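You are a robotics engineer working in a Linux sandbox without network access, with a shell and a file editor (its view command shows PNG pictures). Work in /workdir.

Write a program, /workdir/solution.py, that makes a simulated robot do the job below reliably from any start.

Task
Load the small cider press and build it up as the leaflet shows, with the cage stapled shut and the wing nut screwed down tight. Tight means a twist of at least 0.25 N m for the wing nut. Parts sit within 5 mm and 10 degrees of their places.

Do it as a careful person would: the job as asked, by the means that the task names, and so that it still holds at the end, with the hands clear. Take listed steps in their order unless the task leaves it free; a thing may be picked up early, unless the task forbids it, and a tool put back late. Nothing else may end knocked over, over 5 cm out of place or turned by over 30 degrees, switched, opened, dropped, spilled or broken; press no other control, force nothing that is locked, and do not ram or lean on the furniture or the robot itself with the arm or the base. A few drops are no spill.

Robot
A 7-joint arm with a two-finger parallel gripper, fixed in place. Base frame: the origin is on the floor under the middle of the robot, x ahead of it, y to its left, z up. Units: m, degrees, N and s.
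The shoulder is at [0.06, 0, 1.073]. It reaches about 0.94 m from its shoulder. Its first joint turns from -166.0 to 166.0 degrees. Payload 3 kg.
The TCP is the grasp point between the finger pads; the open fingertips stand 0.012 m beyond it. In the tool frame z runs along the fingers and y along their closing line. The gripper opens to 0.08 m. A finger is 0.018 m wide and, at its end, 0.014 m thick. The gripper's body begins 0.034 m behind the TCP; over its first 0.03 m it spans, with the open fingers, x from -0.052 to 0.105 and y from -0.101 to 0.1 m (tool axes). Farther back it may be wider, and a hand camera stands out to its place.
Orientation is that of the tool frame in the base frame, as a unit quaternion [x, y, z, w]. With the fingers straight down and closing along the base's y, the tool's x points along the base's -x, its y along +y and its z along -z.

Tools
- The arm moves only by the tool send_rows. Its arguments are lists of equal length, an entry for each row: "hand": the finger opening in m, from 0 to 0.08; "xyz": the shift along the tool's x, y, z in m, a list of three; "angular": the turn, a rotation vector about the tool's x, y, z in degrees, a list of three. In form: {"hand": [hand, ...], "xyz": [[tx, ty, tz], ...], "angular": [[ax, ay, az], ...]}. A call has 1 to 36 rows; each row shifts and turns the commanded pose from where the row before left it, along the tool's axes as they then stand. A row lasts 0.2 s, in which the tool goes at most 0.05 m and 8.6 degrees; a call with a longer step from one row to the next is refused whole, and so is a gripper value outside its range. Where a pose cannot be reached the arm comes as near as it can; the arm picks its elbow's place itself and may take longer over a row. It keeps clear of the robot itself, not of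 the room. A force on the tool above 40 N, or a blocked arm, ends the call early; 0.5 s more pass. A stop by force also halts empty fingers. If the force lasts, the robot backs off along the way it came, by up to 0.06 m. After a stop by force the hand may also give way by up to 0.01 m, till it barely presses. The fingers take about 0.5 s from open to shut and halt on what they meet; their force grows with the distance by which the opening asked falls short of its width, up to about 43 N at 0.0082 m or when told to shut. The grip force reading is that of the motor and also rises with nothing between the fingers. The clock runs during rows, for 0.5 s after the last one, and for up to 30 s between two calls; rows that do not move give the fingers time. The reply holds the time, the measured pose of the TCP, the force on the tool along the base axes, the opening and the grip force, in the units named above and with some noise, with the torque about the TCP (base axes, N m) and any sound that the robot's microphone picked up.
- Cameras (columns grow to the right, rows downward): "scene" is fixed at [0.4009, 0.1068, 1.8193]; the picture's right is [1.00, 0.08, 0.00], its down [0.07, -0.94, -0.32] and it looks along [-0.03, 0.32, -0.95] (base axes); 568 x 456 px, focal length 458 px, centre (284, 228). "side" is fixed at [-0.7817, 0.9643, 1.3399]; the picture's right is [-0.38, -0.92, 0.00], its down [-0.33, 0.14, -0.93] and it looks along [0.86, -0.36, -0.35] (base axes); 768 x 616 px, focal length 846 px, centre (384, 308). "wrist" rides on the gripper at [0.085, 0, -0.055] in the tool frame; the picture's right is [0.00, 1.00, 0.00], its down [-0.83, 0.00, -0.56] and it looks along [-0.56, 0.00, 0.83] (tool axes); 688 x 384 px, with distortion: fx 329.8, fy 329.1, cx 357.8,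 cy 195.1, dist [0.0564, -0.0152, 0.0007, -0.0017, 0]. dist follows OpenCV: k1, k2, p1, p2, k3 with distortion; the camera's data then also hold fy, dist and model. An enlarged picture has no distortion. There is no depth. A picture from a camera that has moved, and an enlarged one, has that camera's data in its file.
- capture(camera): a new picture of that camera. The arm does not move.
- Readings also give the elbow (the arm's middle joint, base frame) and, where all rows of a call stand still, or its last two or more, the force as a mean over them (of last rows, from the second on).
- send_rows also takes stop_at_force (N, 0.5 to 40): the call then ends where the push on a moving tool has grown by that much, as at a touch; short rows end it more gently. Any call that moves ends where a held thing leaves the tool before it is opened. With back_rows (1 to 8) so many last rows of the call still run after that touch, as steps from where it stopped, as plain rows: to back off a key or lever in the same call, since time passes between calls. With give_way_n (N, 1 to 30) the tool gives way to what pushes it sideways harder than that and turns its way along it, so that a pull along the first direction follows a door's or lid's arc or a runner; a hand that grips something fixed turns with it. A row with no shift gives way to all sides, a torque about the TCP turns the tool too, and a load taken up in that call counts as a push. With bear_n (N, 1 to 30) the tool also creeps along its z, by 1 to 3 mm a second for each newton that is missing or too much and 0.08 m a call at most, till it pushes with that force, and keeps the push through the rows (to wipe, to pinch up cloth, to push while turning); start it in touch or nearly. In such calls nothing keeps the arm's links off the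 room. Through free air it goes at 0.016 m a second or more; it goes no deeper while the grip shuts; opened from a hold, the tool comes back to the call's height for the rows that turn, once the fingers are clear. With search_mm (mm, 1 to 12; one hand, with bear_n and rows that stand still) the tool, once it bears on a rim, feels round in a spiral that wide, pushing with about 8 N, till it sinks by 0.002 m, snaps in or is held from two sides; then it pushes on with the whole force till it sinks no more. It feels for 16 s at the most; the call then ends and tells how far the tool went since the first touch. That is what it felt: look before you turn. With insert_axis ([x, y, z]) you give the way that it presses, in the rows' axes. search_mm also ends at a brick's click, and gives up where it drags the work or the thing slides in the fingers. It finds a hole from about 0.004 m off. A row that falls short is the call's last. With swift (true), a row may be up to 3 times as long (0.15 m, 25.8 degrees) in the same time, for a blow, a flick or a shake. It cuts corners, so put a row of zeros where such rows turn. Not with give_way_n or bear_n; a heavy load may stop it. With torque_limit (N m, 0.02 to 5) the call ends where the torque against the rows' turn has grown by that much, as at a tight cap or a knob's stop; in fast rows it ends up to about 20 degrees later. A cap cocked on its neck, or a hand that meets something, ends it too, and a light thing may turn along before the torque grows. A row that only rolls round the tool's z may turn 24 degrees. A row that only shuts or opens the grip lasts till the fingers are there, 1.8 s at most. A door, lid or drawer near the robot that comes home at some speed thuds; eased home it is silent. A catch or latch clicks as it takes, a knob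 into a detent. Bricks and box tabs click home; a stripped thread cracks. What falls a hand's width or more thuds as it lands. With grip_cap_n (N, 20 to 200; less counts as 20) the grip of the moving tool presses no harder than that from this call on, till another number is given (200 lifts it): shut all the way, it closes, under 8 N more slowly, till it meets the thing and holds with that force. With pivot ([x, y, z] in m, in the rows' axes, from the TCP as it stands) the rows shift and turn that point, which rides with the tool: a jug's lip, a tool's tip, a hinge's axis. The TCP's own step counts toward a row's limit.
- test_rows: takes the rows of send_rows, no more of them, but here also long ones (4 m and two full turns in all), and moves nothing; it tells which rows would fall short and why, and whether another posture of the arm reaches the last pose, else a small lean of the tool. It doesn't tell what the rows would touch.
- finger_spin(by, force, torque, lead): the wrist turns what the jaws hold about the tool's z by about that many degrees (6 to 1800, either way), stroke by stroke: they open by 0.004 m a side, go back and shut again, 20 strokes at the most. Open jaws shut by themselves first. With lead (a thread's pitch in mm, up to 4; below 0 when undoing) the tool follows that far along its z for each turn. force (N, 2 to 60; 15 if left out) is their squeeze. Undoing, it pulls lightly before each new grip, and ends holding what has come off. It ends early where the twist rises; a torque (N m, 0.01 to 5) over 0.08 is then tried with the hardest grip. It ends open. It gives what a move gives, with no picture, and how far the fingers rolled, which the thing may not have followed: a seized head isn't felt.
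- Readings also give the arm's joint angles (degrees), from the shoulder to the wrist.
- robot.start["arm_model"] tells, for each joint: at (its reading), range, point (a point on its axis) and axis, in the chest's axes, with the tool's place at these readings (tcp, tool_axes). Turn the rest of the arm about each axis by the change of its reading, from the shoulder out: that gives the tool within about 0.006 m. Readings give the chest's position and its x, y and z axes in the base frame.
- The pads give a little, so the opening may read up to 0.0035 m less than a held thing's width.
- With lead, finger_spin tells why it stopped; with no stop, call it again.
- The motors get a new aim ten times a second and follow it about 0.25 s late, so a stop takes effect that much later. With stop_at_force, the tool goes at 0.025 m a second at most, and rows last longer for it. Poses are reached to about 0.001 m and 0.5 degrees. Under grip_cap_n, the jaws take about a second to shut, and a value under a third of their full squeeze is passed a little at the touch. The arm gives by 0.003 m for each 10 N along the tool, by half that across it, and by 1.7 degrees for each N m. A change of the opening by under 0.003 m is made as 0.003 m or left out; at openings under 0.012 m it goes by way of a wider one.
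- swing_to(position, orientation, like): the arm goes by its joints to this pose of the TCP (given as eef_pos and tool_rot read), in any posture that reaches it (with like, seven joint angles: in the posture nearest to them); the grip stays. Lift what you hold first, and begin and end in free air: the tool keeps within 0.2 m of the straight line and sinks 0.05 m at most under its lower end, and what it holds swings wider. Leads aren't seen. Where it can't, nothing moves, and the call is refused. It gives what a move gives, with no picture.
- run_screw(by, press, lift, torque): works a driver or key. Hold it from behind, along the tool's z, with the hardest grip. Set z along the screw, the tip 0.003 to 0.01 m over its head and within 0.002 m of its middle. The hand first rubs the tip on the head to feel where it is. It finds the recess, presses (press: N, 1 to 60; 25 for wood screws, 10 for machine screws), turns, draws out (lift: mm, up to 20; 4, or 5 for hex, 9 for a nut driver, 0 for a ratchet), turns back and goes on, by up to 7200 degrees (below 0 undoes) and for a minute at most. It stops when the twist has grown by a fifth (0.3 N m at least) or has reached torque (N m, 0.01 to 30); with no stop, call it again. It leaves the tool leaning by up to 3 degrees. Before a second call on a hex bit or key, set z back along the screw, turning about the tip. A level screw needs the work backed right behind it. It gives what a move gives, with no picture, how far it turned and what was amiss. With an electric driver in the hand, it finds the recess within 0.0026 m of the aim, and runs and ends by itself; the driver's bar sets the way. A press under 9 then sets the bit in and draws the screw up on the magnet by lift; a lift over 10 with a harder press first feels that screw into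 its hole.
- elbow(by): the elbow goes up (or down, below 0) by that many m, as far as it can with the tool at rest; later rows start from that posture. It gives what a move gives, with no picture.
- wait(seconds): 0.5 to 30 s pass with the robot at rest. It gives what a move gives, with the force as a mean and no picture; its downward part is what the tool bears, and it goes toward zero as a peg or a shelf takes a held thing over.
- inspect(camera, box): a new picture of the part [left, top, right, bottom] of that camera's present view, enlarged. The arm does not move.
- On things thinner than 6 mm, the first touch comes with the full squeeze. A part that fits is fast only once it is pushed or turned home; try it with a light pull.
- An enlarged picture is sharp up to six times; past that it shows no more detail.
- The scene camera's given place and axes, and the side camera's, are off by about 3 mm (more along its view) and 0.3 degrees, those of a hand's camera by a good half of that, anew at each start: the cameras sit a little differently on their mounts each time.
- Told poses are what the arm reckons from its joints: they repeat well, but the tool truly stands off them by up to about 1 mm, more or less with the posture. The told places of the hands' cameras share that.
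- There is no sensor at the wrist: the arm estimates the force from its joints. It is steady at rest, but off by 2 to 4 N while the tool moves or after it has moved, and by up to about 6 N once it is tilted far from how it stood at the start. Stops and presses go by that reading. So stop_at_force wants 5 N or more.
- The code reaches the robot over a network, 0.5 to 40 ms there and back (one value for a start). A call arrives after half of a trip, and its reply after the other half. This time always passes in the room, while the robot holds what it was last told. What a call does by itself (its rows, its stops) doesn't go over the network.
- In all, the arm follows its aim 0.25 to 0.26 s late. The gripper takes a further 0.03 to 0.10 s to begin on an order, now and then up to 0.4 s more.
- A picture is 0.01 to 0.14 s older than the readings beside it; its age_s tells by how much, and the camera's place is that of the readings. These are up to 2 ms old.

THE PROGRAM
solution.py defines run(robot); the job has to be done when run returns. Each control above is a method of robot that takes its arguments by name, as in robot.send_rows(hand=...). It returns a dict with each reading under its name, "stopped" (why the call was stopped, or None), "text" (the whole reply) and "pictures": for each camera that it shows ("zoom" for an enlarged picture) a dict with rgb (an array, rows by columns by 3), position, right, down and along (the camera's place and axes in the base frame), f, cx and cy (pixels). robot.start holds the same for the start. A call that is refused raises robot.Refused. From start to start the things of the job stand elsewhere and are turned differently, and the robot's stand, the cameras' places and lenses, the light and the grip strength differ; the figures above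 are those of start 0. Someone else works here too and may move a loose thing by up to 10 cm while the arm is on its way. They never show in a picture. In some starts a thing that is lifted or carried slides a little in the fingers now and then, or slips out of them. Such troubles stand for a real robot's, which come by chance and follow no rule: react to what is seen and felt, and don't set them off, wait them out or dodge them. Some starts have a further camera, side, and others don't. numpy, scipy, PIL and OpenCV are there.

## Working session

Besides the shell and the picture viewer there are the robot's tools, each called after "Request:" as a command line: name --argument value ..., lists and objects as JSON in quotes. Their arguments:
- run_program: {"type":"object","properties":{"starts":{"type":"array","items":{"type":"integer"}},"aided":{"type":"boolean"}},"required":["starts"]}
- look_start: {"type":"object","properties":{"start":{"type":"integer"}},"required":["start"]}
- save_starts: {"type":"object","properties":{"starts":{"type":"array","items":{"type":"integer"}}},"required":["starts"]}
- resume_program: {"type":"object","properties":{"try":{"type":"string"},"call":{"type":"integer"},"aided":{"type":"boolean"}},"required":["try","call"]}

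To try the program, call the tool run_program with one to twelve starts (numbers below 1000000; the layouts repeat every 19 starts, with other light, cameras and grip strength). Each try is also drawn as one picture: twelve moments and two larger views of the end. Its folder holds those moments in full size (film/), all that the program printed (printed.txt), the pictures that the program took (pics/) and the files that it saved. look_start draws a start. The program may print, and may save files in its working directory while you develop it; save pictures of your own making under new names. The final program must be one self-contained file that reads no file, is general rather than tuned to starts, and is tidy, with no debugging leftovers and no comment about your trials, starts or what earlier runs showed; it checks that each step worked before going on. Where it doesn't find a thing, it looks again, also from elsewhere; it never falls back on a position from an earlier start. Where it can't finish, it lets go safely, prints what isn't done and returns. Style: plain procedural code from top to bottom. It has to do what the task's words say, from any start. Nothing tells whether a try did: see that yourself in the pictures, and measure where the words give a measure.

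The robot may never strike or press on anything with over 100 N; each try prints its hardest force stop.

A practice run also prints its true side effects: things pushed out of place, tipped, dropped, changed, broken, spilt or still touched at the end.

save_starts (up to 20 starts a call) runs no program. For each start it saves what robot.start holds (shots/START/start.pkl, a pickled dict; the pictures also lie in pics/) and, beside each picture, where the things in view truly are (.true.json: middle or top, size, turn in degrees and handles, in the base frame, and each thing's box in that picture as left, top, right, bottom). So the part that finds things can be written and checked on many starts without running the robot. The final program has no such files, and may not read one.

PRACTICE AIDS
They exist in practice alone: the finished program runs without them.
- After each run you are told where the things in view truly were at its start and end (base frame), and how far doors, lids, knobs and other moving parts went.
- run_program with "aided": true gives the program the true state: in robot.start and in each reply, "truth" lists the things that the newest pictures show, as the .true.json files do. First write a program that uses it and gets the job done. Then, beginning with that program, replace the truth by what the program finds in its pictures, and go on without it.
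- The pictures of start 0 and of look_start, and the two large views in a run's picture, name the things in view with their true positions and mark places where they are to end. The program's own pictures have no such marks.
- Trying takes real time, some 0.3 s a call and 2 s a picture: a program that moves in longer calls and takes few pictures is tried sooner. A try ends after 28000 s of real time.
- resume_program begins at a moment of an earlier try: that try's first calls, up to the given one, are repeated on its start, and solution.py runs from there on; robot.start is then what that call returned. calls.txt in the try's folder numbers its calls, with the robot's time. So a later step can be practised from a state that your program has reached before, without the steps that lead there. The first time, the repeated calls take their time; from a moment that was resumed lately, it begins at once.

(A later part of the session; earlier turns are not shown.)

```bash
cd /workdir; cat src/h_handle.py
```

```text
# ---------------------------------------------------------------- picking up and setting down

GRIP = dict(bundle=25)
FITS_TO = dict(cage='cage', staple='cage', board='cage', block='board')
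NUDGES = [(0, 0, 0), (0, 0, 0), (0, 1.5, 0), (0, -1.5, 0), (1.8, 0, 0), (-1.8, 0, 0)]
DOWN_WITHIN = dict(bundle=2, cage=1.5, staple=3.3, board=2, block=2.5, plate=3.3, nut=3.3)  # mm above its place, at the first try


def rise(w, height):
    """Go straight up, with care while the fingers are still beside something."""
    top = raised(w['aim'], height)
    return move(w, [raised(w['aim'], min(height, 0.025))], 0.006, stop_at_force=15) and (height <= 0.025 or move(w, [top], 0.02))


def holding(w):
    """Whether the fingers still hold their part. If they don't, it is taken as lost below them."""
    thing = w['held']
    if thing and (w['width'] < 0.4 * thing['grasp']['width'] or 'left the tool' in str(w['stopped'])):
        pose = w['tool'] @ thing['in_hand']
        thing.update(pose=shift(*pose[:2, 3], BENCH) @ turn(z=yaw_of(pose)), lost=True)
        w.update(held=None, dropped=True)
        set_fingers(w, 0.03)
    return w['held'] is not None


def reach_for(w, pick):
    """Bring the open fingers round a part, looking twice on the way. Returns False if it has moved or something is in the way."""
    thing, grasp, planned = pick['thing'], pick['grasp'], tool_for(pick)
    if not travel(w, off_part(planned, thing, grasp, 0.07)):
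        grasp['cost'] += 2
        return False
    set_fingers(w, pick['opening'])
    for height in (0.028, 0):
        free, seen = w['force'][2], find_near(w, wrist_view(w), thing)
        distance, angle = apart(planned, tool_for(pick))
        if not seen or distance > 0.007 or angle > 7:
            grasp['cost'] += 2 if fallen(thing) and not seen else 0.4
            return False
        if not move(w, [off_part(tool_for(pick), thing, grasp, h) for h in (max(height, 0.022), height)], 0.005, stop_at_force=12):
            grasp['cost'] += 2
            thing['lost'] = w['dropped']
            return False
    settle(w)
    push = w['force'][2] - free
    if push > 4:  # the fingertips bear on something, and would scrape over it as they close
        send(w, [raised(w['aim'], (0.5 + 0.2 * push) * MM)])
    return True


def roll_block(block):
    """Take a block to lie a quarter turn further round: its 18 and 20 mm sides look alike, but the fingers tell them apart."""
    centre, foot = shift(*SHAPES['block']['middle']), lowest([body(block)])
    block['pose'] = block['pose'] @ centre @ turn(y=-90 if down_of(block)[0] > 0.5 else 90) @ inverse(centre)
    block['pose'] = raised(block['pose'], foot - lowest([body(block)]))


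def pick_up(w, pick):
    """Grip a part and lift it. Returns False, with empty fingers, if that fails."""
    thing, grasp = pick['thing'], pick['grasp']
    if reach_for(w, pick):
        set_fingers(w, 0, grip_cap_n=GRIP.get(thing['kind'], 200))
        unsure = thing['kind'] == 'block' and (w['dropped'] or fallen(thing))
        if unsure and (w['width'] > 0.0184) != (grasp['width'] > 0.019) and w['width'] > 0.015:
            roll_block(thing)
        elif abs(w['width'] - grasp['width']) < 0.005:
            thing.update(in_hand=inverse(w['tool']) @ gripped(thing, grasp, pick['skew']), grasp=grasp, placed=False, views=[])
            thing['in_hand'][1, 3] = inverse(grasp['pose'])[1, 3]
            w['held'] = thing
            way = [shift(*pick['aside'] * share) @ raised(w['aim'], 0.003) for share in (0, 1)]
            move(w, way + [raised(way[-1], 0.03)], 0.006)
            if holding(w):
                see_hold(w, wrist_view(w))
            return holding(w)
        else:
            grasp['cost'] += 1
            thing['lost'] = True
            w['tried'].append(w['tool'])
        set_fingers(w, pick['opening'])
    rise(w, max(0.005, tool_for(pick)[2, 3] + 0.07 - w['aim'][2, 3]))
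    return False


def adapted(w, kind, goal):
    """A part's goal in the press, made to suit the parts that it fits to as they were seen. A staple has some play in its eyes."""
    poses = [inverse(goal) @ thing['pose'] for thing in w['things'] if thing['kind'] == FITS_TO.get(kind) and thing.get('placed')]
    if kind in ('staple', 'block'):
        x, y = (EYE_X, EYE_Y) if kind == 'staple' else (PLACES['block'][0], 25)
        ends = [min(apply(pose, np.array([[-x, y, 0], [x, y, 0]]) * MM), key=lambda p: abs(p[0])) for pose in poses]
        low, high = sorted(ends, key=lambda p: p[1])
        middle, (across, along, _) = (low + high) / 2, high - low
        angle = -np.degrees(np.arctan2(across, along))
        if kind == 'staple':
            return goal @ shift(*middle[:2]) @ turn(z=angle - np.clip(angle / 2, -3, 3))
        return goal @ shift(middle[0]) @ turn(z=angle)
    if kind == 'board':
        cage = min(poses, key=lambda pose: abs(yaw_of(pose)))
        return goal @ shift(0.7 * cage[0, 3], 0.5 * cage[1, 3] + 0.5 * MM)
    return set_down_pose(w, kind, goal) @ shift(0.6 * poses[0][0, 3] if poses else 0)


def lower(w, goal_now, way, at_press):
    """Carry the held part along a way in, to the pose that goal_now gives, till it bears.

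    Where it bears too soon, it is lifted, looked at and tried again a little
    to one side. Returns whether it got all the way down.
    """
    thing = w['held']

    def tool_at(offset, nudge=(0, 0, 0)):
        goal = goal_now()
        return shift(*turn(z=yaw_of(goal))[:3, :3] @ np.add(offset, nudge) * MM) @ goal @ inverse(thing['in_hand'])

    for attempt, nudge in enumerate(NUDGES):
        for _ in range(3):
            if not (travel(w, tool_at(way[0])) and holding(w)):
                return False
            view = wrist_view(w)
            if not see_hold(w, view) and at_press:
                return False
            if at_press:
                see_press(w, view, FITS_TO.get(thing['kind']))
            distance, angle = apart(w['aim'], tool_at(way[0]))
            if distance < 0.006 and angle < 6:
                break
        top = tool_at(way[0])
        if clearance([(HAND, tool_at((0, 0, 0)))], obstacles_of(w)) < 0.001:
            return False
        if move(w, [tool_at(offset, nudge) for offset in way], 0.004, stop_at_force=10):
            settle(w)
            move(w, [tool_at((*way[-1][:2], -3), nudge)], 0.0025, stop_at_force=8)
        if not holding(w):
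            return False
        above = (w['tool'] - tool_at((0, 0, 0)))[2, 3]
        if above < (DOWN_WITHIN[thing['kind']] + 0.3 * attempt + (0 if at_press else 12 if thing['grasp']['pinch'] else 3)) * MM:
            if at_press and thing['kind'] == 'cage':
                move(w, [tool_at((0, 0, max(above, 0) / MM + 0.4))], 0.001, stop_at_force=8)
            return True
        move(w, [raised(w['aim'], 0.004), top], 0.005, stop_at_force=15)
    return False


def let_go(w, rolls=False):
    """Open the fingers and take the hand up, first drawing it back if the part is to roll over or lies above the fingers."""
    thing = w['held']
    thing['pose'], w['held'] = w['tool'] @ thing['in_hand'], None
    opening = roll_opening(thing['kind'], w['width']) if rolls else release_opening(w['width'])
    if rolls and bench_room(w['aim'], opening) < 0.001:
        send(w, [raised(w['aim'], 0.002 - bench_room(w['aim'], opening))])
    set_fingers(w, opening)
    if rolls:
        move(w, [w['aim'] @ shift(z=-DRAW_BACK)], 0.004, stop_at_force=12)
    elif thing['grasp']['pinch']:
        ways = [w['aim'] @ shift(z=-back) for back in (0, 0.01, 0.02, 0.03, 0.045)]
        clear = [tool for tool in ways if column_room(gripper(tool, w['opening'] + 0.002), [body(thing)], 0.001, 0.001) >= 0.001]
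        move(w, (clear + ways[-1:])[:1], 0.005, stop_at_force=12)
    rise(w, 0.07)


def put_at_edge(w, tool):
    """Stand the held bundle on the bench's edge. The lower finger feels for that edge, starting from a pose just beyond it."""
    thing = w['held']
    if not (travel(w, raised(tool, 0.09)) and holding(w)):
        return
    if move(w, [raised(tool, 0.005)], 0.006, stop_at_force=10) and not move(w, [w['aim'] @ shift(z=0.025)], 0.003, stop_at_force=7):
        free = w['aim'] @ shift(z=-0.001)
        move(w, [free, raised(free, -0.006)], 0.002, stop_at_force=6)
        if holding(w):
            thing.update(pose=w['tool'] @ thing['in_hand'], lost=True)
            w['held'] = None
            set_fingers(w, 0.075)
    move(w, [w['aim'] @ shift(z=-0.005 if holding(w) else -0.035)], 0.005, stop_at_force=12)
    rise(w, 0.09)


def put_on_bench(w, spot):
    """Set the held part down at a pose outside the press. Returns whether the hand is empty."""
    thing = w['held']
    if hangs_over(spot @ inverse(thing['in_hand'])):
        put_at_edge(w, spot @ inverse(thing['in_hand']))
    elif lower(w, lambda: spot, WAYS_IN['staple'] if thing['kind'] == 'staple' else [(0, 0, 22), (0, 0, 6)], False):
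        rolls = thing['grasp']['pinch'] and comes_to_rest(thing['kind'], -spot[2:3, :3])[0] @ -spot[2, :3] < 0.99
        let_go(w, rolls)
        thing.update(pose=spot, lost=rolls or (thing['kind'] == 'cage' and thing['grasp']['pinch']))
        if not thing['lost']:
            find_near(w, wrist_view(w), thing)
    return not holding(w)


def slide_out(w, thing):
    """Push or draw a part that cannot be gripped where it lies into the open. Returns whether there is a way to."""
    slide = plan_slide(w, thing) if on_bench(w, thing) else None
    if slide is None or not travel(w, raised(slide[0], 0.09)):
        return False
    first, way, drawn = slide
    w['tried'].append(first)
    set_fingers(w, 0)
    ready = move(w, [raised(first, 0.004 * drawn)], 0.006, stop_at_force=10)
    if ready and (not drawn or not move(w, [raised(first, -0.007)], 0.002, stop_at_force=6)):
        first = raised(w['aim'], -0.002 * drawn)
        move(w, [first, shift(*way) @ first], 0.005, stop_at_force=12)
        if not drawn:
            move(w, [shift(*-0.004 * unit(way)) @ w['aim']], 0.004)
    rise(w, 0.09)
    set_fingers(w, 0.03)
    thing['lost'] = w['dropped'] = True
    return True


def present_grasp(w):
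    """The grasp by which the part is seen to be held. It is let go higher up if the hand would now meet the bench first."""
    grasp = dict(w['held']['grasp'], pose=inverse(w['held']['in_hand']))
    tool = raised(grasp['release'], BENCH) @ grasp['pose']
    lack = 0 if hangs_over(tool) else max(0, 0.0002 - bench_room(tool, grasp['width'] + 0.006))
    return dict(grasp, release=raised(grasp['release'], lack))


def set_down(w, origin=None):
    """Empty the hand: at a free spot on the bench, or else where the part came from, or else on whatever is below it."""
    thing, failed = w['held'], []
    for _ in range(3 if origin is None or thing['kind'] != 'staple' or on_bench(w, thing) else 0):
        spot = spot_on_bench(w, thing, present_grasp(w), failed)
        if spot is None:
            break
        if put_on_bench(w, spot):
            return
        failed.append(spot)
    if origin is None or not put_on_bench(w, origin):
        move(w, [raised(w['aim'], BENCH - w['aim'][2, 3])], 0.005, stop_at_force=8)
        if holding(w):
            let_go(w)
            thing['lost'] = w['dropped'] = True


def put_in_press(w):
    """Put the held part into a free place and see that it sits there. Returns whether the hand is empty."""
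    thing, kind, grasp = w['held'], w['held']['kind'], w['held']['grasp']
    distance, angle = apart(grasp['pose'], inverse(thing['in_hand']))
    held_by = grasp if distance < 0.003 and angle < 4.5 else present_grasp(w)
    goal = best_goal(w, thing, held_by, free_places(w, kind), state_of(w['chain'], w['aim'], w['joints']))[1]
    if goal is None:
        return False
    place = inverse(w['press']['pose']) @ goal
    if not lower(w, lambda: adapted(w, kind, w['press']['pose'] @ place), WAYS_IN[kind], True):
        grasp['cost'] += 1
        return not holding(w)
    let_go(w)
    thing.update(pose=adapted(w, kind, w['press']['pose'] @ place), placed=kind != 'nut')
    if kind == 'nut':
        return True
    view = wrist_view(w)
    see_press(w, view)
    thing['lost'] = not shows(w, view, thing, 0.18)
    thing['placed'] = not thing['lost'] and sits_at(thing, w['press']['pose'] @ place)
    return True


# ---------------------------------------------------------------- the wing nut

PITCH, NUT_SEAT = 1.75 * MM, (FLOOR + 135) * MM
TWIST = 0.6  # as the arm reads it; well over what is asked, since the reading is rough
LEAD = 30  # the fingers take the hub this far round towards the wings, which they push once the hub slips


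def see_nut(w, nut):
    """Open the fingers wide of the wings and place the nut on the spindle. Returns how far it stands above the plate."""
    set_fingers(w, 0.068)
    view = wrist_view(w)
    see_press(w, view)
    shape, others = SHAPES['nut'], others_in_view(w, nut)
    black = (likeness(view, 'nut') - 0.3) * ~silhouette(view, view['hand'])
    poses = [shift(*w['press']['pose'][:2, 3], nut['pose'][2, 3]) @ turn(z=yaw_of(nut['pose']) + angle) for angle in range(-90, 90, 3)]
    pose = max(poses, key=lambda pose: black[silhouette(view, [(shape, pose)])].sum())
    nut['pose'] = fit(view, shape, pose, others, (0.3, 0.3, 2, 0.01, 0.01, 2), SPREADS[1:])
    nut['lost'] = edge_support(view, *body(nut), others) < 0.4
    return nut['pose'][2, 3] - BENCH - NUT_SEAT


def grip_nut(w, nut):
    """Roll the open hand back round the nut, to where a stroke begins, and close it. Returns whether it holds the hub."""
    back = (w['joints'][6] + yaw_of(w['aim']) - yaw_of(nut['pose']) + LEAD - FIRST_ROLL + 45) % 180 + FIRST_ROLL - 45 - w['joints'][6]
    tool = tool_pose(apply(nut['pose'], [0, 0, 0.016]), yaw_of(w['aim']))
    send(w, [tool @ turn(z=angle) for angle in np.linspace(0, back, int(abs(back) / 22) + 2)])
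    settle(w)
    set_fingers(w, 0)
    return abs(w['width'] - 0.026) < 0.005


def tighten(w, idle):
    """Turn on in small steps, reading the twist at rest. Returns whether the nut is tight."""
    for _ in range(10):
        send(w, [w['aim'] @ turn(z=2.5)] * 3)
        if w['moment'][2] - idle > TWIST:
            return True
    return False


def screw_down(w, nut):
    """Run the nut, which has been set on the spindle, down in half turns and tighten it."""
    point, idle, tight = apply(nut['pose'], [0, 0, 0.016]), [0.0], False
    tool = tool_pose(point, bearing(w['chain'], point)[0] + 225)
    require(travel(w, raised(tool, 0.05)), 'the wing nut cannot be reached')
    set_fingers(w, 0.068)
    move(w, [tool], 0.008, stop_at_force=12)
    for _ in range(26):
        gap = see_nut(w, nut)
        if tight or nut['lost']:
            break
        if not grip_nut(w, nut):
            continue
        in_hand, near = inverse(w['tool']) @ nut['pose'], gap < 0.0014
        start = raised(w['aim'], -0.001 if gap > 0.0095 else 0)  # a light push, for the thread to take
        angles = np.arange(0, LAST_ROLL - w['joints'][6], 5 if near else 15)[1:]
        if send(w, [start @ turn(z=angle) @ shift(z=PITCH * angle / 360) for angle in angles], torque_limit=0.45):
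            idle.append(w['moment'][2])
        elif gap < 0.003:
            tight = tighten(w, np.median(idle))
        nut['pose'] = w['tool'] @ in_hand
    nut['placed'] = tight and gap < 0.002 and not nut['lost']
    rise(w, 0.07)
    require(nut['placed'] or nut['lost'], 'the wing nut is not tight')
```

```bash
cd /workdir; cat dev/t82.py; cat dev/t49.py; cat dev/say.py; cat dev/trace.py; cat mk.sh
```

```text
__name__='x'
exec(open('/workdir/dev/t49.py').read())
m=run_views('runs/084_start154'); ims=[]
sh=SHAPES['bundle']; p0=shift(.92,.022,BENCH)@turn(z=-30)@shift(y=-.031)
for c in (88,90,110,112,132,134,153,155):
    v=pview(m[c],.06); w=dict(things=[],held=None,press=dict(pose=shift(.566,-.354,BENCH)),tool=v['tool'],width=.06,opening=.06)
    t=dict(kind='bundle',pose=p0); w['things']=[t]
    mk=refit(w,v,t,0.025); ev=evidence(v,'bundle',t['pose'])
    sil=silhouette(v,[body(t)])
    likeness(v,'bundle')
    print(c,'mark %.2f ev %.2f'%(mk,ev),(inverse(p0)@t['pose'])[:3,3].round(4),'tones',np.median(v['tones'][sil],0).round(2),'like %.2f'%likeness(v,'bundle')[sil].mean())
    ims.append(draw(v,[body(t)]))
save('a.png',ims,2,0.8)
exec(open('/workdir/dev/load.py').read())
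from PIL import Image
def run_views(d):
    calls=[l.split() for l in open(d+'/calls.txt')]
    ins=[int(c[0]) for c in calls if c[3]=='inspect']
    return dict(zip(ins,sorted(glob.glob(d+'/pics/*_zoom.png'))))
def pview(f,width=0.068):
    p=json.load(open(f[:-3]+'json')); p={k:np.array(v) if isinstance(v,list) else v for k,v in p.items()}; p['rgb']=np.array(Image.open(f).convert('RGB'))
    st=start(0); w=dict(mount_error=dict(wrist=np.eye(4)),width=width); read_arm(w,st); w['width']=width
    w['mount']=inverse(w['tool'])@camera_pose(st['pictures']['wrist'])
    return make_view(w,'wrist',p)
if __name__=='__main__':
    m=run_views('runs/067_start104'); ims=[]
    for c,wd in ((322,.03),(338,.068),(328,.068),(330,.068),(373,.036),(492,.068)):
        v=pview(m[c],wd); out=[]
        for down in [UPRIGHT,(0,0,1)]+DOWNS['nut']:
            e,p=search(v,'nut',np.array([.84,.2,.74]),.15,[],[down]); out.append((e,p))
        print(c,[round(e,2) for e,p in out], [np.round(apply(p,SHAPES['nut']['middle']),3) for e,p in out[:2] if p is not None])
        for e,p in out[:2]:
            if p is not None:
                im=draw(v,[(SHAPES['nut'],p)],k=2); x,y=(project(v,apply(p,SHAPES['nut']['middle']))*2).astype(int)
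                ims.append(im[max(0,y-130):y+130,max(0,x-200):x+200])
    save('a.png',ims,4)
def run(robot):
    print(robot.start['text'])


# ---- development trace (not part of the final program)
import pickle as _pk, time as _tm, os as _os, traceback as _tb
_log = open('log.txt', 'w', buffering=1); _T0 = _tm.time(); _S = dict(n=0, v=0, w=None, depth=0)
np.set_printoptions(precision=2, suppress=True, linewidth=200)
def _L(*a): print(f"[{_S['n']} {_tm.time() - _T0:.0f}s]", *a, file=_log)
_print = print
def print(*a, **k):
    if 'file' in k: return _print(*a, **k)
    _L('PRINT', *a)
    if a[0] not in ORDER: _print(*a, **k)
def _d(a, b):
    e = inverse(a) @ b; return f"{np.round(e[:3, 3] / MM, 1)} {np.round(rotation_of(e), 1)}"
class _Rob:
    def __init__(s, r): s.r = r; s.start = r.start; s.Refused = r.Refused
    def __getattr__(s, name):
        def f(**k):
            _S['n'] += 1; out = getattr(s.r, name)(**k)
            if out.get('truth'): _S['truth'] = out['truth']
            if name not in ('inspect', 'capture'):
                t = out['text']; extra = [l for l in t.split('\n') if l.split(':')[0] not in ('time_s', 'eef_pos', 'tool_rot', 'force', 'moment', 'grip_width', 'gripper_force', 'joint angles', 'elbow', 'chest position', 'chest axes', 'mean force', "joints allow a turn about the tool's z of")]
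                extra = [l.split('; the commanded')[0][:150] for l in extra if not l.startswith(('stops so far', 'hardest press'))]
                if extra: _L('  !', name, {a: b for a, b in k.items() if a not in ('hand', 'xyz', 'angular')}, extra)
                _S['t'] = out.get('time_s')
            return out
        return f
def _state(w): return {k: v for k, v in w.items() if k not in ('robot', 'grasps')}
def _wrap(name, before=None, after=None):
    g = globals()
    if name not in g: return
    f = g[name]
    def h(*a, **k):
        c = before(*a, **k) if before else None
        r = f(*a, **k)
        if after: after(r, c, *a, **k)
        return r
    g[name] = h
def _keep(r, c, w, *a, **k):
    _S['v'] += 1; r['id'] = _S['v']
    d = {k: v for k, v in r.items() if k not in ('log', 'hand', 'rgb')}; d['width'] = w['width']
    d['things'] = [dict(t, views=[]) for t in w['things']]; d['held'] = [i for i, t in enumerate(w['things']) if t is w['held']]
    d['png'] = cv2.imencode('.png', r['rgb'])[1]; _pk.dump(d, open(f"v{_S['v']:03d}.pkl", 'wb'))
_wrap('wrist_view', None, _keep); _wrap('scene_view', None, _keep)
_wrap('refit', lambda w, v, t, *a, **k: t['pose'], lambda r, c, w, v, t, *a, **k: _L('refit', 'v%d' % v['id'], t['kind'], round(r, 2), _d(c, t['pose'])))
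_wrap('see_hold', lambda w, v: w['held']['in_hand'], lambda r, c, w, v: _L('hold', 'v%d' % v['id'], r, _d(np.eye(4), w['held']['in_hand'] @ inverse(c)), round(edge_support(v, SHAPES[w['held']['kind']], v['tool'] @ w['held']['in_hand']), 2), 'w', w['width']))
_wrap('see_press', lambda w, v, k=None: [(t, t['pose']) for t in w['things'] if t is w['press'] or (t['kind'] == k and t.get('placed'))], lambda r, c, w, v, k=None: _L('press', 'v%d' % v['id'], [_d(p, t['pose']) for t, p in c]))
_wrap('travel', None, lambda r, c, w, *a, **k: r or _pk.dump((_state(w), a), open(f"fail{_S['n']:03d}.pkl", 'wb')) or _L('travel failed', w['joints'], _d(a[0], w['tool'])))
def _snap(w, tag): _pk.dump(_state(w), open(f"w{_S['n']:03d}.pkl", 'wb')); _L('==', tag, 't', _S.get('t'))
_wrap('pick_up', lambda w, p: _snap(w, f"pick {p['thing']['kind']} {middle_of(p['thing']).round(3).tolist()} at {(p['grasp']['pose'][:3, 3] / MM).round()} lean {p['grasp']['lean']} skew {p['skew']} cost {p['cost']:.1f} aside {p['aside'] / MM}"))
_wrap('send', None, lambda r, c, w, poses, opening=None, **k: _L('  . %d rows' % len(poses), 'err', ((w['tool'] - poses[-1])[:3, 3] / MM).round(1), round(apart(w['tool'], poses[-1])[1], 1), 'z %.1f' % ((w['tool'][2, 3] - BENCH) / MM), 'F', w['force'], 'M', w['moment'], 'w', w['width'], 'q', w['joints'].round().astype(int)))
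_wrap('set_elbow', lambda w: (_S['n'], w['joints']), lambda r, c, w: _S['n'] > c[0] and _L('  . elbow', c[1].round().astype(int), w['joints'].round().astype(int), _d(w['aim'], w['tool'])))
_wrap('screw_down', lambda w, *a: _snap(w, 'screw'))
_wrap('see_nut', None, lambda r, c, w, nut: _L('nut gap', round(r / MM, 1), round(yaw_of(nut['pose']))))
_wrap('tighten', None, lambda r, c, w, idle: _L('tighten', r, idle))
_wrap('look_round', lambda w: _snap(w, 'look round %s' % [t['kind'] for t in w['things'] if t.get('lost')]))
_wrap('find_missing', lambda w, *a: len(w['things']), lambda r, c, w, v, *a: c > 2 and _L('found', 'v%d' % v['id'], [(t['kind'], middle_of(t).round(3).tolist(), round(yaw_of(t['pose'])), t.get('placed')) for t in w['things'][c:]]))
_wrap('put_on_bench', lambda w, spot: _L('== bench', spot[:2, 3]))
_wrap('measure_press', None, lambda r, c, w: _L('survey', [t['kind'][:2] for t in w['things']], 'mount', _d(np.eye(4), w['mount_error']['wrist'])))
_wrap('sits_at', None, lambda r, c, t, place: _L('PRINT', t['kind'], r, ((inverse(place) @ t['pose'])[:3, 3] / MM).round(1), round(yaw_of(inverse(place) @ t['pose']), 1)))
_wrap('lower', lambda *a: _S['n'], lambda r, c, w, goal, way, at: (not r or _S['n'] - c > 14) and _L('lower', r, 'calls', _S['n'] - c))
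def _tbwrap(name):
    f = globals()[name]
    def h(*a, **k):
        try: return f(*a, **k)
        except Exception: _L(_tb.format_exc()[-700:]); raise
    globals()[name] = h
_tbwrap('survey'); _tbwrap('build')
_run = run
def run(robot):
    try: _run(_Rob(robot))
    except Exception: _L(_tb.format_exc()); raise
    _L('end', _S.get('t'))
_wrap('plan_slide', lambda w, t: _snap(w, 'slide %s %s' % (t['kind'], middle_of(t).round(3).tolist())), lambda r, c, w, t: _L('slide', r and ((r[1] / MM).round(), r[2], 'tilt', round(180 - tilt_of(r[0])))))
#!/bin/sh
# mk.sh [extra dev files]: solution.py = src + trace + extras ; mk.sh final: src only
cd /workdir
if [ "$1" = final ]; then cat src/*.py > solution.py; else cat src/*.py dev/trace.py "$@" > solution.py; fi
python3 -m py_compile solution.py && wc -l solution.py
```

```bash
cd /workdir; cat dev/load.py; grep -n "leaflet" src/*.py; sed -n '/^def find_leaflet/,/^def /p' src/e_find.py; sed -n '/^def obstacles_of/,/^def /p' src/*.py; sed -n '/^def clearance/,/^def /p' src/*.py
```

```text
import glob,sys,pickle,json
for _f in sorted(glob.glob('/workdir/src/*.py')): exec(compile(open(_f).read(),_f,'exec'))
NAMES={'pulp bundle':('bundle',31),'cage half':('cage',34.4),'cage staple':('staple',0),'half-moon board':('board',31),'press block':('block',0),'pressure plate':('plate',0),'wing nut':('nut',0),'staple block':('holder',0)}
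def from_truth(t):
    k,o=NAMES[t['name']]
    return dict(kind=k,pose=shift(t['centre'][0],t['centre'][1],t['foot_top_z'][0]+(0.021 if k=='staple' else 0))@turn(z=t['yaw'])@shift(y=-o*MM))
def truth(s):
    T={}
    for c in ['scene','wrist','side']:
        for t in json.load(open(f'/workdir/shots/{s}/pics/000_{c}.true.json'))['things']:T[(t['name'],tuple(t['centre']))]=t
    L=[from_truth(t) for t in T.values() if t['name']!='staple block']
    st=[t for t in L if t['kind']=='staple'];h=between(st[0]['pose'],st[1]['pose'],.5);h[2,3]=.74
    return L+[dict(kind='holder',pose=h)]
def start(s): return pickle.load(open(f'/workdir/shots/{s}/start.pkl','rb'))
def views(s):
    f=sorted(glob.glob(f'/workdir/runs/*_start{s}/views.pkl'))[-1];d=pickle.load(open(f,'rb'))
    for v in d['V'].values(): v['log']=cv2.GaussianBlur(np.log(v['rgb'].astype(np.float32)+15),(0,0),0.7)
    return d
def save(name,ims,cols=3,scale=1):
    from PIL import Image
    ims=[cv2.resize(i,None,fx=scale,fy=scale,interpolation=cv2.INTER_AREA) if scale!=1 else i for i in ims]
    H=max(i.shape[0] for i in ims);W=max(i.shape[1] for i in ims);R=-(-len(ims)//cols);o=np.zeros((R*H,cols*W,3),np.uint8)
    for k,i in enumerate(ims):o[k//cols*H:k//cols*H+i.shape[0],k%cols*W:k%cols*W+i.shape[1]]=i
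    Image.fromarray(o).save('/workdir/'+name)
def draw(view,bodies,im=None,col=(0,255,0),k=1,r=0):
    im=cv2.resize(view['rgb'],None,fx=k,fy=k,interpolation=cv2.INTER_CUBIC) if im is None else im
    for sh,p in bodies:
        px=seen_edges(view,sh,p,most=2000)[1]*k
        for x,y in px.astype(int): im[y:y+1+(k>1),x:x+1+(k>1)]=col
    return im
def world(s):
    FX=pickle.load(open('/workdir/dev/fixed.pkl','rb'))[s];st=start(s)
    P=dict(kind='press',pose=pickle.load(open('/workdir/dev/press.pkl','rb'))[s])
    w=dict(tried=[],edge=.238,chain=arm_chain(st),held=None,grasps={},press=P,things=[P,dict(kind='leaflet',pose=FX['leaflet'])]+truth(s),opening=.08)
    w['bench']=cv2.convexHull(np.vstack([apply(t['pose'],SHAPES[t['kind']]['corners'])[:,:2] for t in w['things']]).astype(np.float32))
    read_arm(w,st);w['aim']=w['tool'];return w
def vload(run,i):
    d=pickle.load(open(sorted(glob.glob(f'/workdir/runs/{run}*/v{i:03d}.pkl'),key=len)[0],'rb'));d['rgb']=cv2.imdecode(d['png'],1)
    d['log']=cv2.GaussianBlur(np.log(d['rgb'].astype(np.float32)+15),(0,0),0.7);d['hand']=fingers(d['tool'],d['width']) if 'tool' in d else []
    return d
def vbodies(v): return [(SHAPES[t['kind']],v['tool']@t['in_hand'] if i in v['held'] else t['pose']) for i,t in enumerate(v['things'])]
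def vdraw(v,k=1):
    im=cv2.resize(v['rgb'],None,fx=k,fy=k,interpolation=cv2.INTER_CUBIC);B=vbodies(v)
    for i,(sh,p) in enumerate(B):
        for x,y in (seen_edges(v,sh,p,B[:i]+B[i+1:]+v['hand'],most=900)[1]*k).astype(int): im[y,x]=(0,255,0)
    return im
def show(run,ids,cols=3,over=True,k=1): save('a.png',[vdraw(vload(run,i),k) if over else vload(run,i)['rgb'] for i in ids],cols)
src/a_head.py:1:"""Load a small cider press and build it up as its leaflet shows.
src/b_shapes.py:157:    'leaflet': make_shape([np.array([[x, y, z] for x in (-209, 209) for y, z in ((0, 0), (0, 4), (135, 270), (190, 0))], float)],
src/e_find.py:8:    'leaflet': ((-0.19, -0.22, 0.5), (0.07, 0.08, 0.5)), 'nut': ((-0.2, -0.25, -1.1), (0.11, 0.13, 0.5)),
src/e_find.py:204:def find_leaflet(view, press):
src/e_find.py:205:    """The leaflet that stands behind the press: (evidence, pose)."""
src/e_find.py:206:    shape, paper = SHAPES['leaflet'], cv2.GaussianBlur(likeness(view, 'leaflet'), (0, 0), 2)
src/g_look.py:64:    """Find the press, the leaflet and the parts."""
src/g_look.py:74:    w['things'] = [w['press'], dict(kind='leaflet', pose=find_leaflet(view, press)[1])]
src/g_look.py:240:    """Look for the missing things with the scene camera, then all over the bench with the wrist camera. The leaflet may have been pushed."""
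src/g_look.py:243:        loose(w, ['leaflet'])[0]['pose'] = find_leaflet(view, w['press']['pose'])[1]
def find_leaflet(view, press):
    """The leaflet that stands behind the press: (evidence, pose)."""
    shape, paper = SHAPES['leaflet'], cv2.GaussianBlur(likeness(view, 'leaflet'), (0, 0), 2)
    along, up = np.linspace(-0.2, 0.2, 30), np.linspace(0.05, 0.6, 8)
    inside = np.vstack([level(np.c_[along, 0 * along + 0.006], 0.012), *[np.outer(up, [0, 0.135, 0.27]) + [x, 0, 0] for x in (-0.203, 0.203)]])
    outside = np.vstack([level(np.c_[along, 0 * along - 0.008], 0), *[np.outer(up, [0, 0.135, 0.27]) + [x, 0, 0] for x in (-0.219, 0.219)]])
    shifts = grid(0.3, 5 * MM)[40:100].reshape(-1, 3) @ press[:3, :3].T
    found = []
    for angle in range(-30, 31, 2):
        pose = press @ shift(y=0.2) @ turn(z=angle)
        marks = sum(sign * sample(paper, project(view, shifts[:, None] + apply(pose, points))).mean(1)
                    for sign, points in ((1, inside), (-1, outside)))
        found.append((marks.max(), shift(*shifts[marks.argmax()]) @ pose))
    mark, pose = max(found, key=lambda f: f[0])
    return mark, fit(view, shape, pose, spreads=(4, 3, 2))
def obstacles_of(w, without=()):
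    return [body(t) for t in w['things'] if t is not w['held'] and not any(t is other for other in without)]


def carried(w, tool):
def clearance(movers, obstacles, most=0.02):
    """The least gap between two lists of (shape, pose); below 0 where they overlap."""
    for shape, pose in movers:
        centre = apply(pose, shape['middle'])
        for other, other_pose in obstacles:
            reach = max(most, 0.001)
            if np.linalg.norm(centre - apply(other_pose, other['middle'])) < shape['radius'] + other['radius'] + reach:
                relative = inverse(other_pose) @ pose
                most = min(most, gap_to_points(other, apply(relative, shape['probes']), reach),
                           gap_to_points(shape, apply(inverse(relative), other['probes']), reach))
    return most


def lowest(bodies):
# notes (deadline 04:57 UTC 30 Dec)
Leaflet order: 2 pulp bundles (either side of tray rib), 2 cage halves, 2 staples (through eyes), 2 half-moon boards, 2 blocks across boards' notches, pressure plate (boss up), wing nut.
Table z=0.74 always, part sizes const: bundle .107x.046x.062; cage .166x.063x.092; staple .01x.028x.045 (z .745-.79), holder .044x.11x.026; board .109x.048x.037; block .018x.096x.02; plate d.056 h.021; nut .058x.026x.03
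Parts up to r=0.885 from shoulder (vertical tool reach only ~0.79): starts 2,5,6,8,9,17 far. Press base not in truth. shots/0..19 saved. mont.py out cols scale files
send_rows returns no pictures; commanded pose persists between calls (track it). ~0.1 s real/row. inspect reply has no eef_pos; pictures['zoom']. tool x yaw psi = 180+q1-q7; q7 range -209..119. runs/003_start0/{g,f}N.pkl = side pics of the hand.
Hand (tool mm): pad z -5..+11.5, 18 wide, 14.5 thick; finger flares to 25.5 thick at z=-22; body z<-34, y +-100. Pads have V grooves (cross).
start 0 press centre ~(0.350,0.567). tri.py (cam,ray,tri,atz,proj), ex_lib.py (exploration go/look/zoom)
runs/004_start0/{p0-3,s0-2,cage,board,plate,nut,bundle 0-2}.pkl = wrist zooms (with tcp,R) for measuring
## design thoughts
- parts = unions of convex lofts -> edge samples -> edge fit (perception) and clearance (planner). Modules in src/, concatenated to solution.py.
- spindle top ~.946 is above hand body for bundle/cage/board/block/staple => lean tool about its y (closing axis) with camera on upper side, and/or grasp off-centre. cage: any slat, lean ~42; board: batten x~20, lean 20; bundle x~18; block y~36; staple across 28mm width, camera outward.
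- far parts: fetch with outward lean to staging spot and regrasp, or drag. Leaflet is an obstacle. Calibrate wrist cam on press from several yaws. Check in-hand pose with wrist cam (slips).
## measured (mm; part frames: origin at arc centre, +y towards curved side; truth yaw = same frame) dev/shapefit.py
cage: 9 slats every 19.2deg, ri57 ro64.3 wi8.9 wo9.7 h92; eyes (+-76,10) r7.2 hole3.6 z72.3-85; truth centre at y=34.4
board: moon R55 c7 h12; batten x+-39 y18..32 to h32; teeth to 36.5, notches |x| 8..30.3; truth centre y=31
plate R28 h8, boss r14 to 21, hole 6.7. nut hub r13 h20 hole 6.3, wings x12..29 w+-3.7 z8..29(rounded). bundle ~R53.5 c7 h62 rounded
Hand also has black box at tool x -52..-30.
press (frame: rib along x, spout at -y; start0 = (353.2,566.1) yaw -45.1): R86 Ri82.3 rim top 52, floor ~40, bottom 36; spindle r6 top ~201 (tip r4, chamfer 4); rib w6.4 r8..52.5, thin rib w2.3 to 72; lugs at 45deg r67.5-76.6 +-6 (sloped tops); spout +-9 to y=-106
stack (above table): bundle top 102, cage top 132, eyes 112-125, staple head 125-149, board plate 114, notch floor 134, block top 154, plate top 175, nut 175-205
bundle design R54 c8. staple: head 10x28x24, legs r2.4 at y+-10, 21 long pointed; grip width reads 0.028
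leaflet: bottom edge 418 long, top 135 back, 270 high; yaw differs from press by some degrees
hand tool mm: body x+-18 z-34..-102 (hull maybe +-31 at -93); box x-52..-30 y+-16 z-81..-45; camera cube centre(92,0,-66) lowest(95,-49); link7 r44 z<-110, knob towards (+x,-y)
plan: cage approaches sideways low (bottom 14 above floor), overshoot 2mm inward to push bundle in. Board play +-1.5, block +-2. carry low, straight over the table.
src/a_head,b_shapes written; dev/load.py execs src/* and gives truth(s), start(s), from_truth
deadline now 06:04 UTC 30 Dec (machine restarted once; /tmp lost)
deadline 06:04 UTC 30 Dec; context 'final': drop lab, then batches
037 lab: nut righting OK; bundle tilted release FAILED (rolls off lower finger -> only tilt about its y); unchecked draw-back pushed a cage; stale neighbour blocks true pose in search
039 lab: corner-foot releases fail for bundle & board. NEW IDEA: line foot at 38deg; bundle: tip over with upper fingertip on an arc while hand swings upright; board: open wide. plate upside-down pick failed twice (why?), air release OK
040 lab: board righting OK (upside down -> edge -> upright); bundle tip-over failed
041/042: fingertip tip-over of bundle fails (corner slips under pad). Now: stand on tip, pinch (20,42), balanced down=(-.62,-.16,-.77) (y -.45 -> falls flat; pinch 32,33 w/ y -.1 -> curved)
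context 'final2' 29 Dec 03:50: base batches first (runs/044+), bundle righting later
044: 42,50,54,55 OK; 53 failed: staple lay flat 155mm from press axis, no grip. PLAN: A) generic push-out with fingertips; B) right bundle at the bench's front edge (tool level, touch edge with lower finger); C) forced drops in real flow
047: bundle righting at bench edge WORKS (flat & curved), may end upside down
048: push_out works (resume of 53 finished). next: forced drops in real flow (dev/x_slip.py), then final tidy + fresh batches (starts 57+)
049 forced drops: weak = push oscillates, far fallen parts, in-press search too narrow. natural slips: rows 0-27 of 1st travel, 20% within 110mm of axis. dev/t38.py = Monte Carlo of recovery planner; t37 = plan view
context 'final3' 29 Dec 05:35: wide in-press search, guards, then fresh batches 57+
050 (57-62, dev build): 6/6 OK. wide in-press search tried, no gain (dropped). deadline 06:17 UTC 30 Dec
fallen grasps: spare_openings (finger+hand room as cost)
051 (63-74, dev build): 12/12 OK
after 051: sunk rule in see_hold, 2nd cage follows 1st, staple yaw halved
052 (75-86, dev build): 12/12 built; 78 has one bundle upside down after edge righting
053 = survey-only rig (0,5,9; wrist fallback for press OK). final file runs from 054 on (starts 87+)
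054 (87-98, final_a.py): 11/12; 89 staple dropped beside press, unreachable; 91, 92 one 40N force stop each
dev/t48.py = MC of parts landing close to press (KINDS env)
055 lab: top-drag with shut fingertips moves blocks (37/40, 28/40), plate test void (finger met boss)
```

```bash
cd /workdir; cat src/b_shapes.py
```

```text
# ---------------------------------------------------------------- poses

def shift(x=0.0, y=0.0, z=0.0):
    pose = np.eye(4)
    pose[:3, 3] = x, y, z
    return pose


def turn(x=0.0, y=0.0, z=0.0):
    """The pose of a rotation vector in degrees."""
    pose = np.eye(4)
    pose[:3, :3] = cv2.Rodrigues(np.radians([x, y, z]))[0]
    return pose


def raised(pose, height):
    return shift(z=height) @ pose


def apply(pose, points):
    return np.asarray(points) @ pose[:3, :3].T + pose[:3, 3]


def rotation_of(pose):
    return Rotation.from_matrix(pose[:3, :3]).as_rotvec(degrees=True)


def yaw_of(pose):
    return np.degrees(np.arctan2(pose[1, 0], pose[0, 0]))


def tilt_of(pose):
    return np.degrees(np.arccos(np.clip(pose[2, 2], -1, 1)))


def wrap(angle):
    return (angle + 180) % 360 - 180


def apart(a, b):
    """Distance and angle between two poses."""
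    return np.linalg.norm(a[:3, 3] - b[:3, 3]), np.linalg.norm(rotation_of(inverse(a) @ b))


def between(a, b, share):
    out = a @ turn(*(share * rotation_of(inverse(a) @ b)))
    out[:3, 3] = a[:3, 3] + share * (b[:3, 3] - a[:3, 3])
    return out


def unit(vectors):
    return vectors / (np.linalg.norm(vectors, axis=-1, keepdims=True) + 1e-12)


# ---------------------------------------------------------------- shapes

def circle(radius, x=0, y=0, corners=32):
    angles = np.arange(corners) * 2 * np.pi / corners
    return np.c_[x + radius * np.cos(angles), y + radius * np.sin(angles)]


def rectangle(x0, x1, y0, y1):
    return np.array([[x0, y0], [x1, y0], [x1, y1], [x0, y1]], float)


def half_moon(radius, flat):
    first = np.arcsin(flat / radius)
    angles = np.linspace(first, np.pi - first, 17)
    return radius * np.c_[np.cos(angles), np.sin(angles)]


def spun(outline, angle):
    return outline @ turn(z=angle)[:2, :2].T


def level(outline, z):
    return np.c_[outline, np.full(len(outline), z)]


def prism(outline, z0, z1):
    return np.vstack([level(outline, z0), level(outline, z1)])


def box(x0, x1, y0, y1, z0, z1):
    return prism(rectangle(x0, x1, y0, y1), z0, z1)


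def loop(outline, z):
    """A closed line drawn on a level face."""
    return level(np.vstack([outline, outline[:1]]), z)


def make_shape(solids, lines=(), hoops=(), plain=(), step=1.5, crease=35):
    """Face planes and edge samples of the convex hulls of some point sets.

    An edge between faces that meet at less than the crease angle shows only
    as an outline. Lines are edges drawn on faces that look up, and hoops are
    edges drawn on faces that look away from the z axis. Plain solids show no edges.
    """
    edges, planes = [], []
    solids, shown = [*solids, *plain], len(solids)
    for number, points in enumerate(solids):
        hull = ConvexHull(points * MM)
        normals = hull.equations[:, :3]
        planes.append(np.unique(hull.equations.round(6), axis=0))
        for i, (corners, neighbours) in enumerate(zip(hull.simplices, hull.neighbors)):
            for k, j in enumerate(neighbours):
                bend = normals[i] @ normals[j]
                if i < j and bend < 0.99995 and number < shown:
                    a, b = hull.points[np.delete(corners, k)]
                    edges.append((a, b, normals[i], normals[j], bend < np.cos(np.radians(crease))))
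    up = np.array([0.0, 0.0, 1.0])
    for line in lines:
        edges += [(a * MM, b * MM, up, -up, True) for a, b in zip(line[:-1], line[1:])]
    for line in hoops:
        edges += [(a * MM, b * MM, *[unit((a + b) * [1, 1, 0])] * 2, True) for a, b in zip(line[:-1], line[1:])]
    a, b, left, right, sharp = map(np.array, zip(*edges))
    counts = np.maximum(1, np.round(np.linalg.norm(b - a, axis=1) / (step * MM))).astype(int)
    edge = np.repeat(np.arange(len(edges)), counts)
    share = np.concatenate([(np.arange(n) + 0.5) / n for n in counts])
    points = a[edge] + share[:, None] * (b - a)[edge]
    corners = np.vstack(solids) * MM
    cells = np.unique((points / (3 * MM)).round(), axis=0, return_index=True)[1]
    low, high = corners.min(0), corners.max(0)
    return dict(points=points, along=unit(b - a)[edge], left=left[edge], right=right[edge], sharp=sharp[edge],
                solids=[s * MM for s in solids], corners=corners, probes=np.vstack([corners, points[cells]]),
                planes=np.vstack(planes), first=np.cumsum([0] + [len(p) for p in planes[:-1]]),
                low=low, high=high, middle=(low + high) / 2, radius=np.linalg.norm(high - low) / 2)


def rounded(x0, x1, y0, y1, z0, z1, r):
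    """A box with its edges rounded off."""
    sets = [(r, r, 0), (r, 0, r), (0, r, r), (r, 0.3 * r, 0.3 * r), (0.3 * r, r, 0.3 * r), (0.3 * r, 0.3 * r, r)]
    return np.vstack([box(x0 + a, x1 - a, y0 + b, y1 - b, z0 + c, z1 - c) for a, b, c in sets])


def bundle_layer(inset, z):
    tips = np.array([[50.5 - inset, 8.9 + inset], [47 - inset, 8 + inset]])
    return level(np.vstack([half_moon(54 - inset, 12.5 + inset / 2), tips, tips * [-1, 1]]), z)


FLOOR, SPINDLE_TOP = 44, 201
SLAT_ANGLES = 19.2 * np.arange(-4, 5)
EYE_X, EYE_Y, EYE_TOP = 76, 10, 85
LEG_LENGTH = 21
UPRIGHT = (0, 0, -1)

SHAPES = {
    'press': make_shape(
        [np.vstack([prism(circle(6.1, corners=24), 48, SPINDLE_TOP - 4), level(circle(4.1, corners=24), SPINDLE_TOP)])],
        [loop(circle(radius, corners=48), 53) for radius in (86, 81.85)]
        + [loop(spun(rectangle(*r), a), 48) for r in ((8, 52.1, -6.5, 6.5), (52.1, 72.1, -2.5, 2.5)) for a in (0, 180)],
        plain=[prism(circle(85.9, corners=48), 36, 48), box(-12, 12, -106, -80, 36, 53)]
        + [prism(spun(rectangle(81, 84.3, -17, 17), a), 48, 52.9) for a in np.arange(0, 360, 22.5)]
        + [np.vstack([level(spun(rectangle(66, 96, -10, 10), a), 0), level(spun(rectangle(66, 78, -10, 10), a), 36)]) for a in (-30, 90, 210)]),
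    'leaflet': make_shape([np.array([[x, y, z] for x in (-209, 209) for y, z in ((0, 0), (0, 4), (135, 270), (190, 0))], float)],
                          step=4),
    'bundle': make_shape(
        [np.vstack([bundle_layer(*layer) for layer in ((5, 0), (1.5, 1.5), (0, 5), (0, 57), (1.5, 60.5), (5, 62))])],
        [level(np.array([[x, 12], [x, 47]]), 62) for x in (-18, 18)], crease=60),
    'cage': make_shape(
        [prism(spun(np.array([[-8.9, 57], [8.9, 57], [9.7, 64.3], [-9.7, 64.3]]), a), 0, 92) for a in SLAT_ANGLES]
        + [prism(circle(7.2, x, EYE_Y, 20), 72.3, EYE_TOP) for x in (-EYE_X, EYE_X)],
        [loop(circle(3.6, x, EYE_Y, 16), EYE_TOP) for x in (-EYE_X, EYE_X)],
        [level(half_moon(65.5, 5), z) for z in (11.5, 24.5, 72.5)]),
    'staple': make_shape(
        [rounded(-5, 5, -14, 14, 0, 24, 2.5)]
        + [np.vstack([prism(circle(2.4, 0, y, 12), 4 - LEG_LENGTH, 0), level(circle(0.7, 0, y, 12), -LEG_LENGTH)])
           for y in (-EYE_Y, EYE_Y)], step=0.8, crease=60),
    'holder': make_shape([box(-22, 22, -55, 55, 0, 26)]),
    'board': make_shape(
        [prism(half_moon(55, 7), 0, 12), box(-39, 39, 18, 32, 12, 32)]
        + [box(x0, x1, 18, 32, 32, 36.5) for x0, x1 in ((-39, -30.3), (-8, 8), (30.3, 39))]),
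    'block': make_shape([box(-9, 9, -48, 48, 0, 20)]),
    'plate': make_shape([prism(circle(28), 0, 8), prism(circle(14), 8, 21)], [loop(circle(6.7), 21)], step=1),
    'nut': make_shape([prism(circle(13), 0, 20), rounded(11, 29, -4, 4, 7.5, 30, 3), rounded(-29, -11, -4, 4, 7.5, 30, 3)],
                      [loop(circle(6.3), 20)], step=1, crease=60),
}

# The gripper in the tool frame: body, the box and the camera on it, and the last link. A finger is given at no opening.
HAND = make_shape([
    np.vstack([box(-15.5, 15.5, -92, 92, -35, -34), box(-18, 18, -101, 101, -102, -42), prism(circle(32, corners=12), -110, -92)]),
    box(-52, -29, -16, 16, -81, -44),
    np.array([[x, y, z] for x, z in ((95, -48), (109, -67), (89, -84), (74, -65)) for y in (-14, 14)], float),
    np.array([[x, y, z] for x, z in ((30, -92), (32, -101), (82, -79), (78, -69)) for y in (-6, 6)], float),
    prism(circle(45, corners=12), -220, -110), prism(spun(rectangle(0, 94, -30, 30), -45), -148, -110)], step=3)
FINGER = make_shape([
    np.vstack([box(-9, 9, 0, 14.5, -5.5, 9.7), box(-6.7, 6.7, 0, 14.5, 0, 12)]),
    np.vstack([box(-9, 9, 7, 14.5, -6, -5.5), box(-10.3, 10.3, 10, 25.5, -34, -22)])])


def fingers(tool, opening):
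    return [(FINGER, tool @ turn(z=angle) @ shift(y=opening / 2)) for angle in (0, 180)]


def gripper(tool, opening):
    return [(HAND, tool)] + fingers(tool, opening)


def body(thing):
    return SHAPES[thing['kind']], thing['pose']


def middle_of(thing):
    return apply(thing['pose'], SHAPES[thing['kind']]['middle'])


def resting(kind, down):
    """The pose of a part that lies on the level 0, with its middle over the origin and a direction of its frame pointing down."""
    down, shape = unit(np.add(down, [1e-6, 0, 0])), SHAPES[kind]
    pose = turn(*unit(np.cross(down, [0, 0, -1])) * np.degrees(np.arccos(-down[2])))
    return shift(*-apply(pose, shape['middle'])[:2], -apply(pose, shape['corners'])[:, 2].min()) @ pose


def down_of(thing):
    return -thing['pose'][2, :3]


def fallen(thing):
    return bool(tilt_of(thing['pose']) > 48)


def gap_to_points(shape, points, most):
    """Distance of the nearest point from a shape, in the shape's frame; never more than most."""
    near = points[((points > shape['low'] - most) & (points < shape['high'] + most)).all(1)]
    if not len(near):
        return most
    heights = near @ shape['planes'][:, :3].T + shape['planes'][:, 3]
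    return min(most, np.maximum.reduceat(heights, shape['first'], axis=1).min())


def clearance(movers, obstacles, most=0.02):
    """The least gap between two lists of (shape, pose); below 0 where they overlap."""
    for shape, pose in movers:
        centre = apply(pose, shape['middle'])
        for other, other_pose in obstacles:
            reach = max(most, 0.001)
            if np.linalg.norm(centre - apply(other_pose, other['middle'])) < shape['radius'] + other['radius'] + reach:
                relative = inverse(other_pose) @ pose
                most = min(most, gap_to_points(other, apply(relative, shape['probes']), reach),
                           gap_to_points(shape, apply(inverse(relative), other['probes']), reach))
    return most


def lowest(bodies):
    """Height of the lowest corner above the bench."""
    return min(apply(pose, shape['corners'])[:, 2].min() for shape, pose in bodies) - BENCH
```

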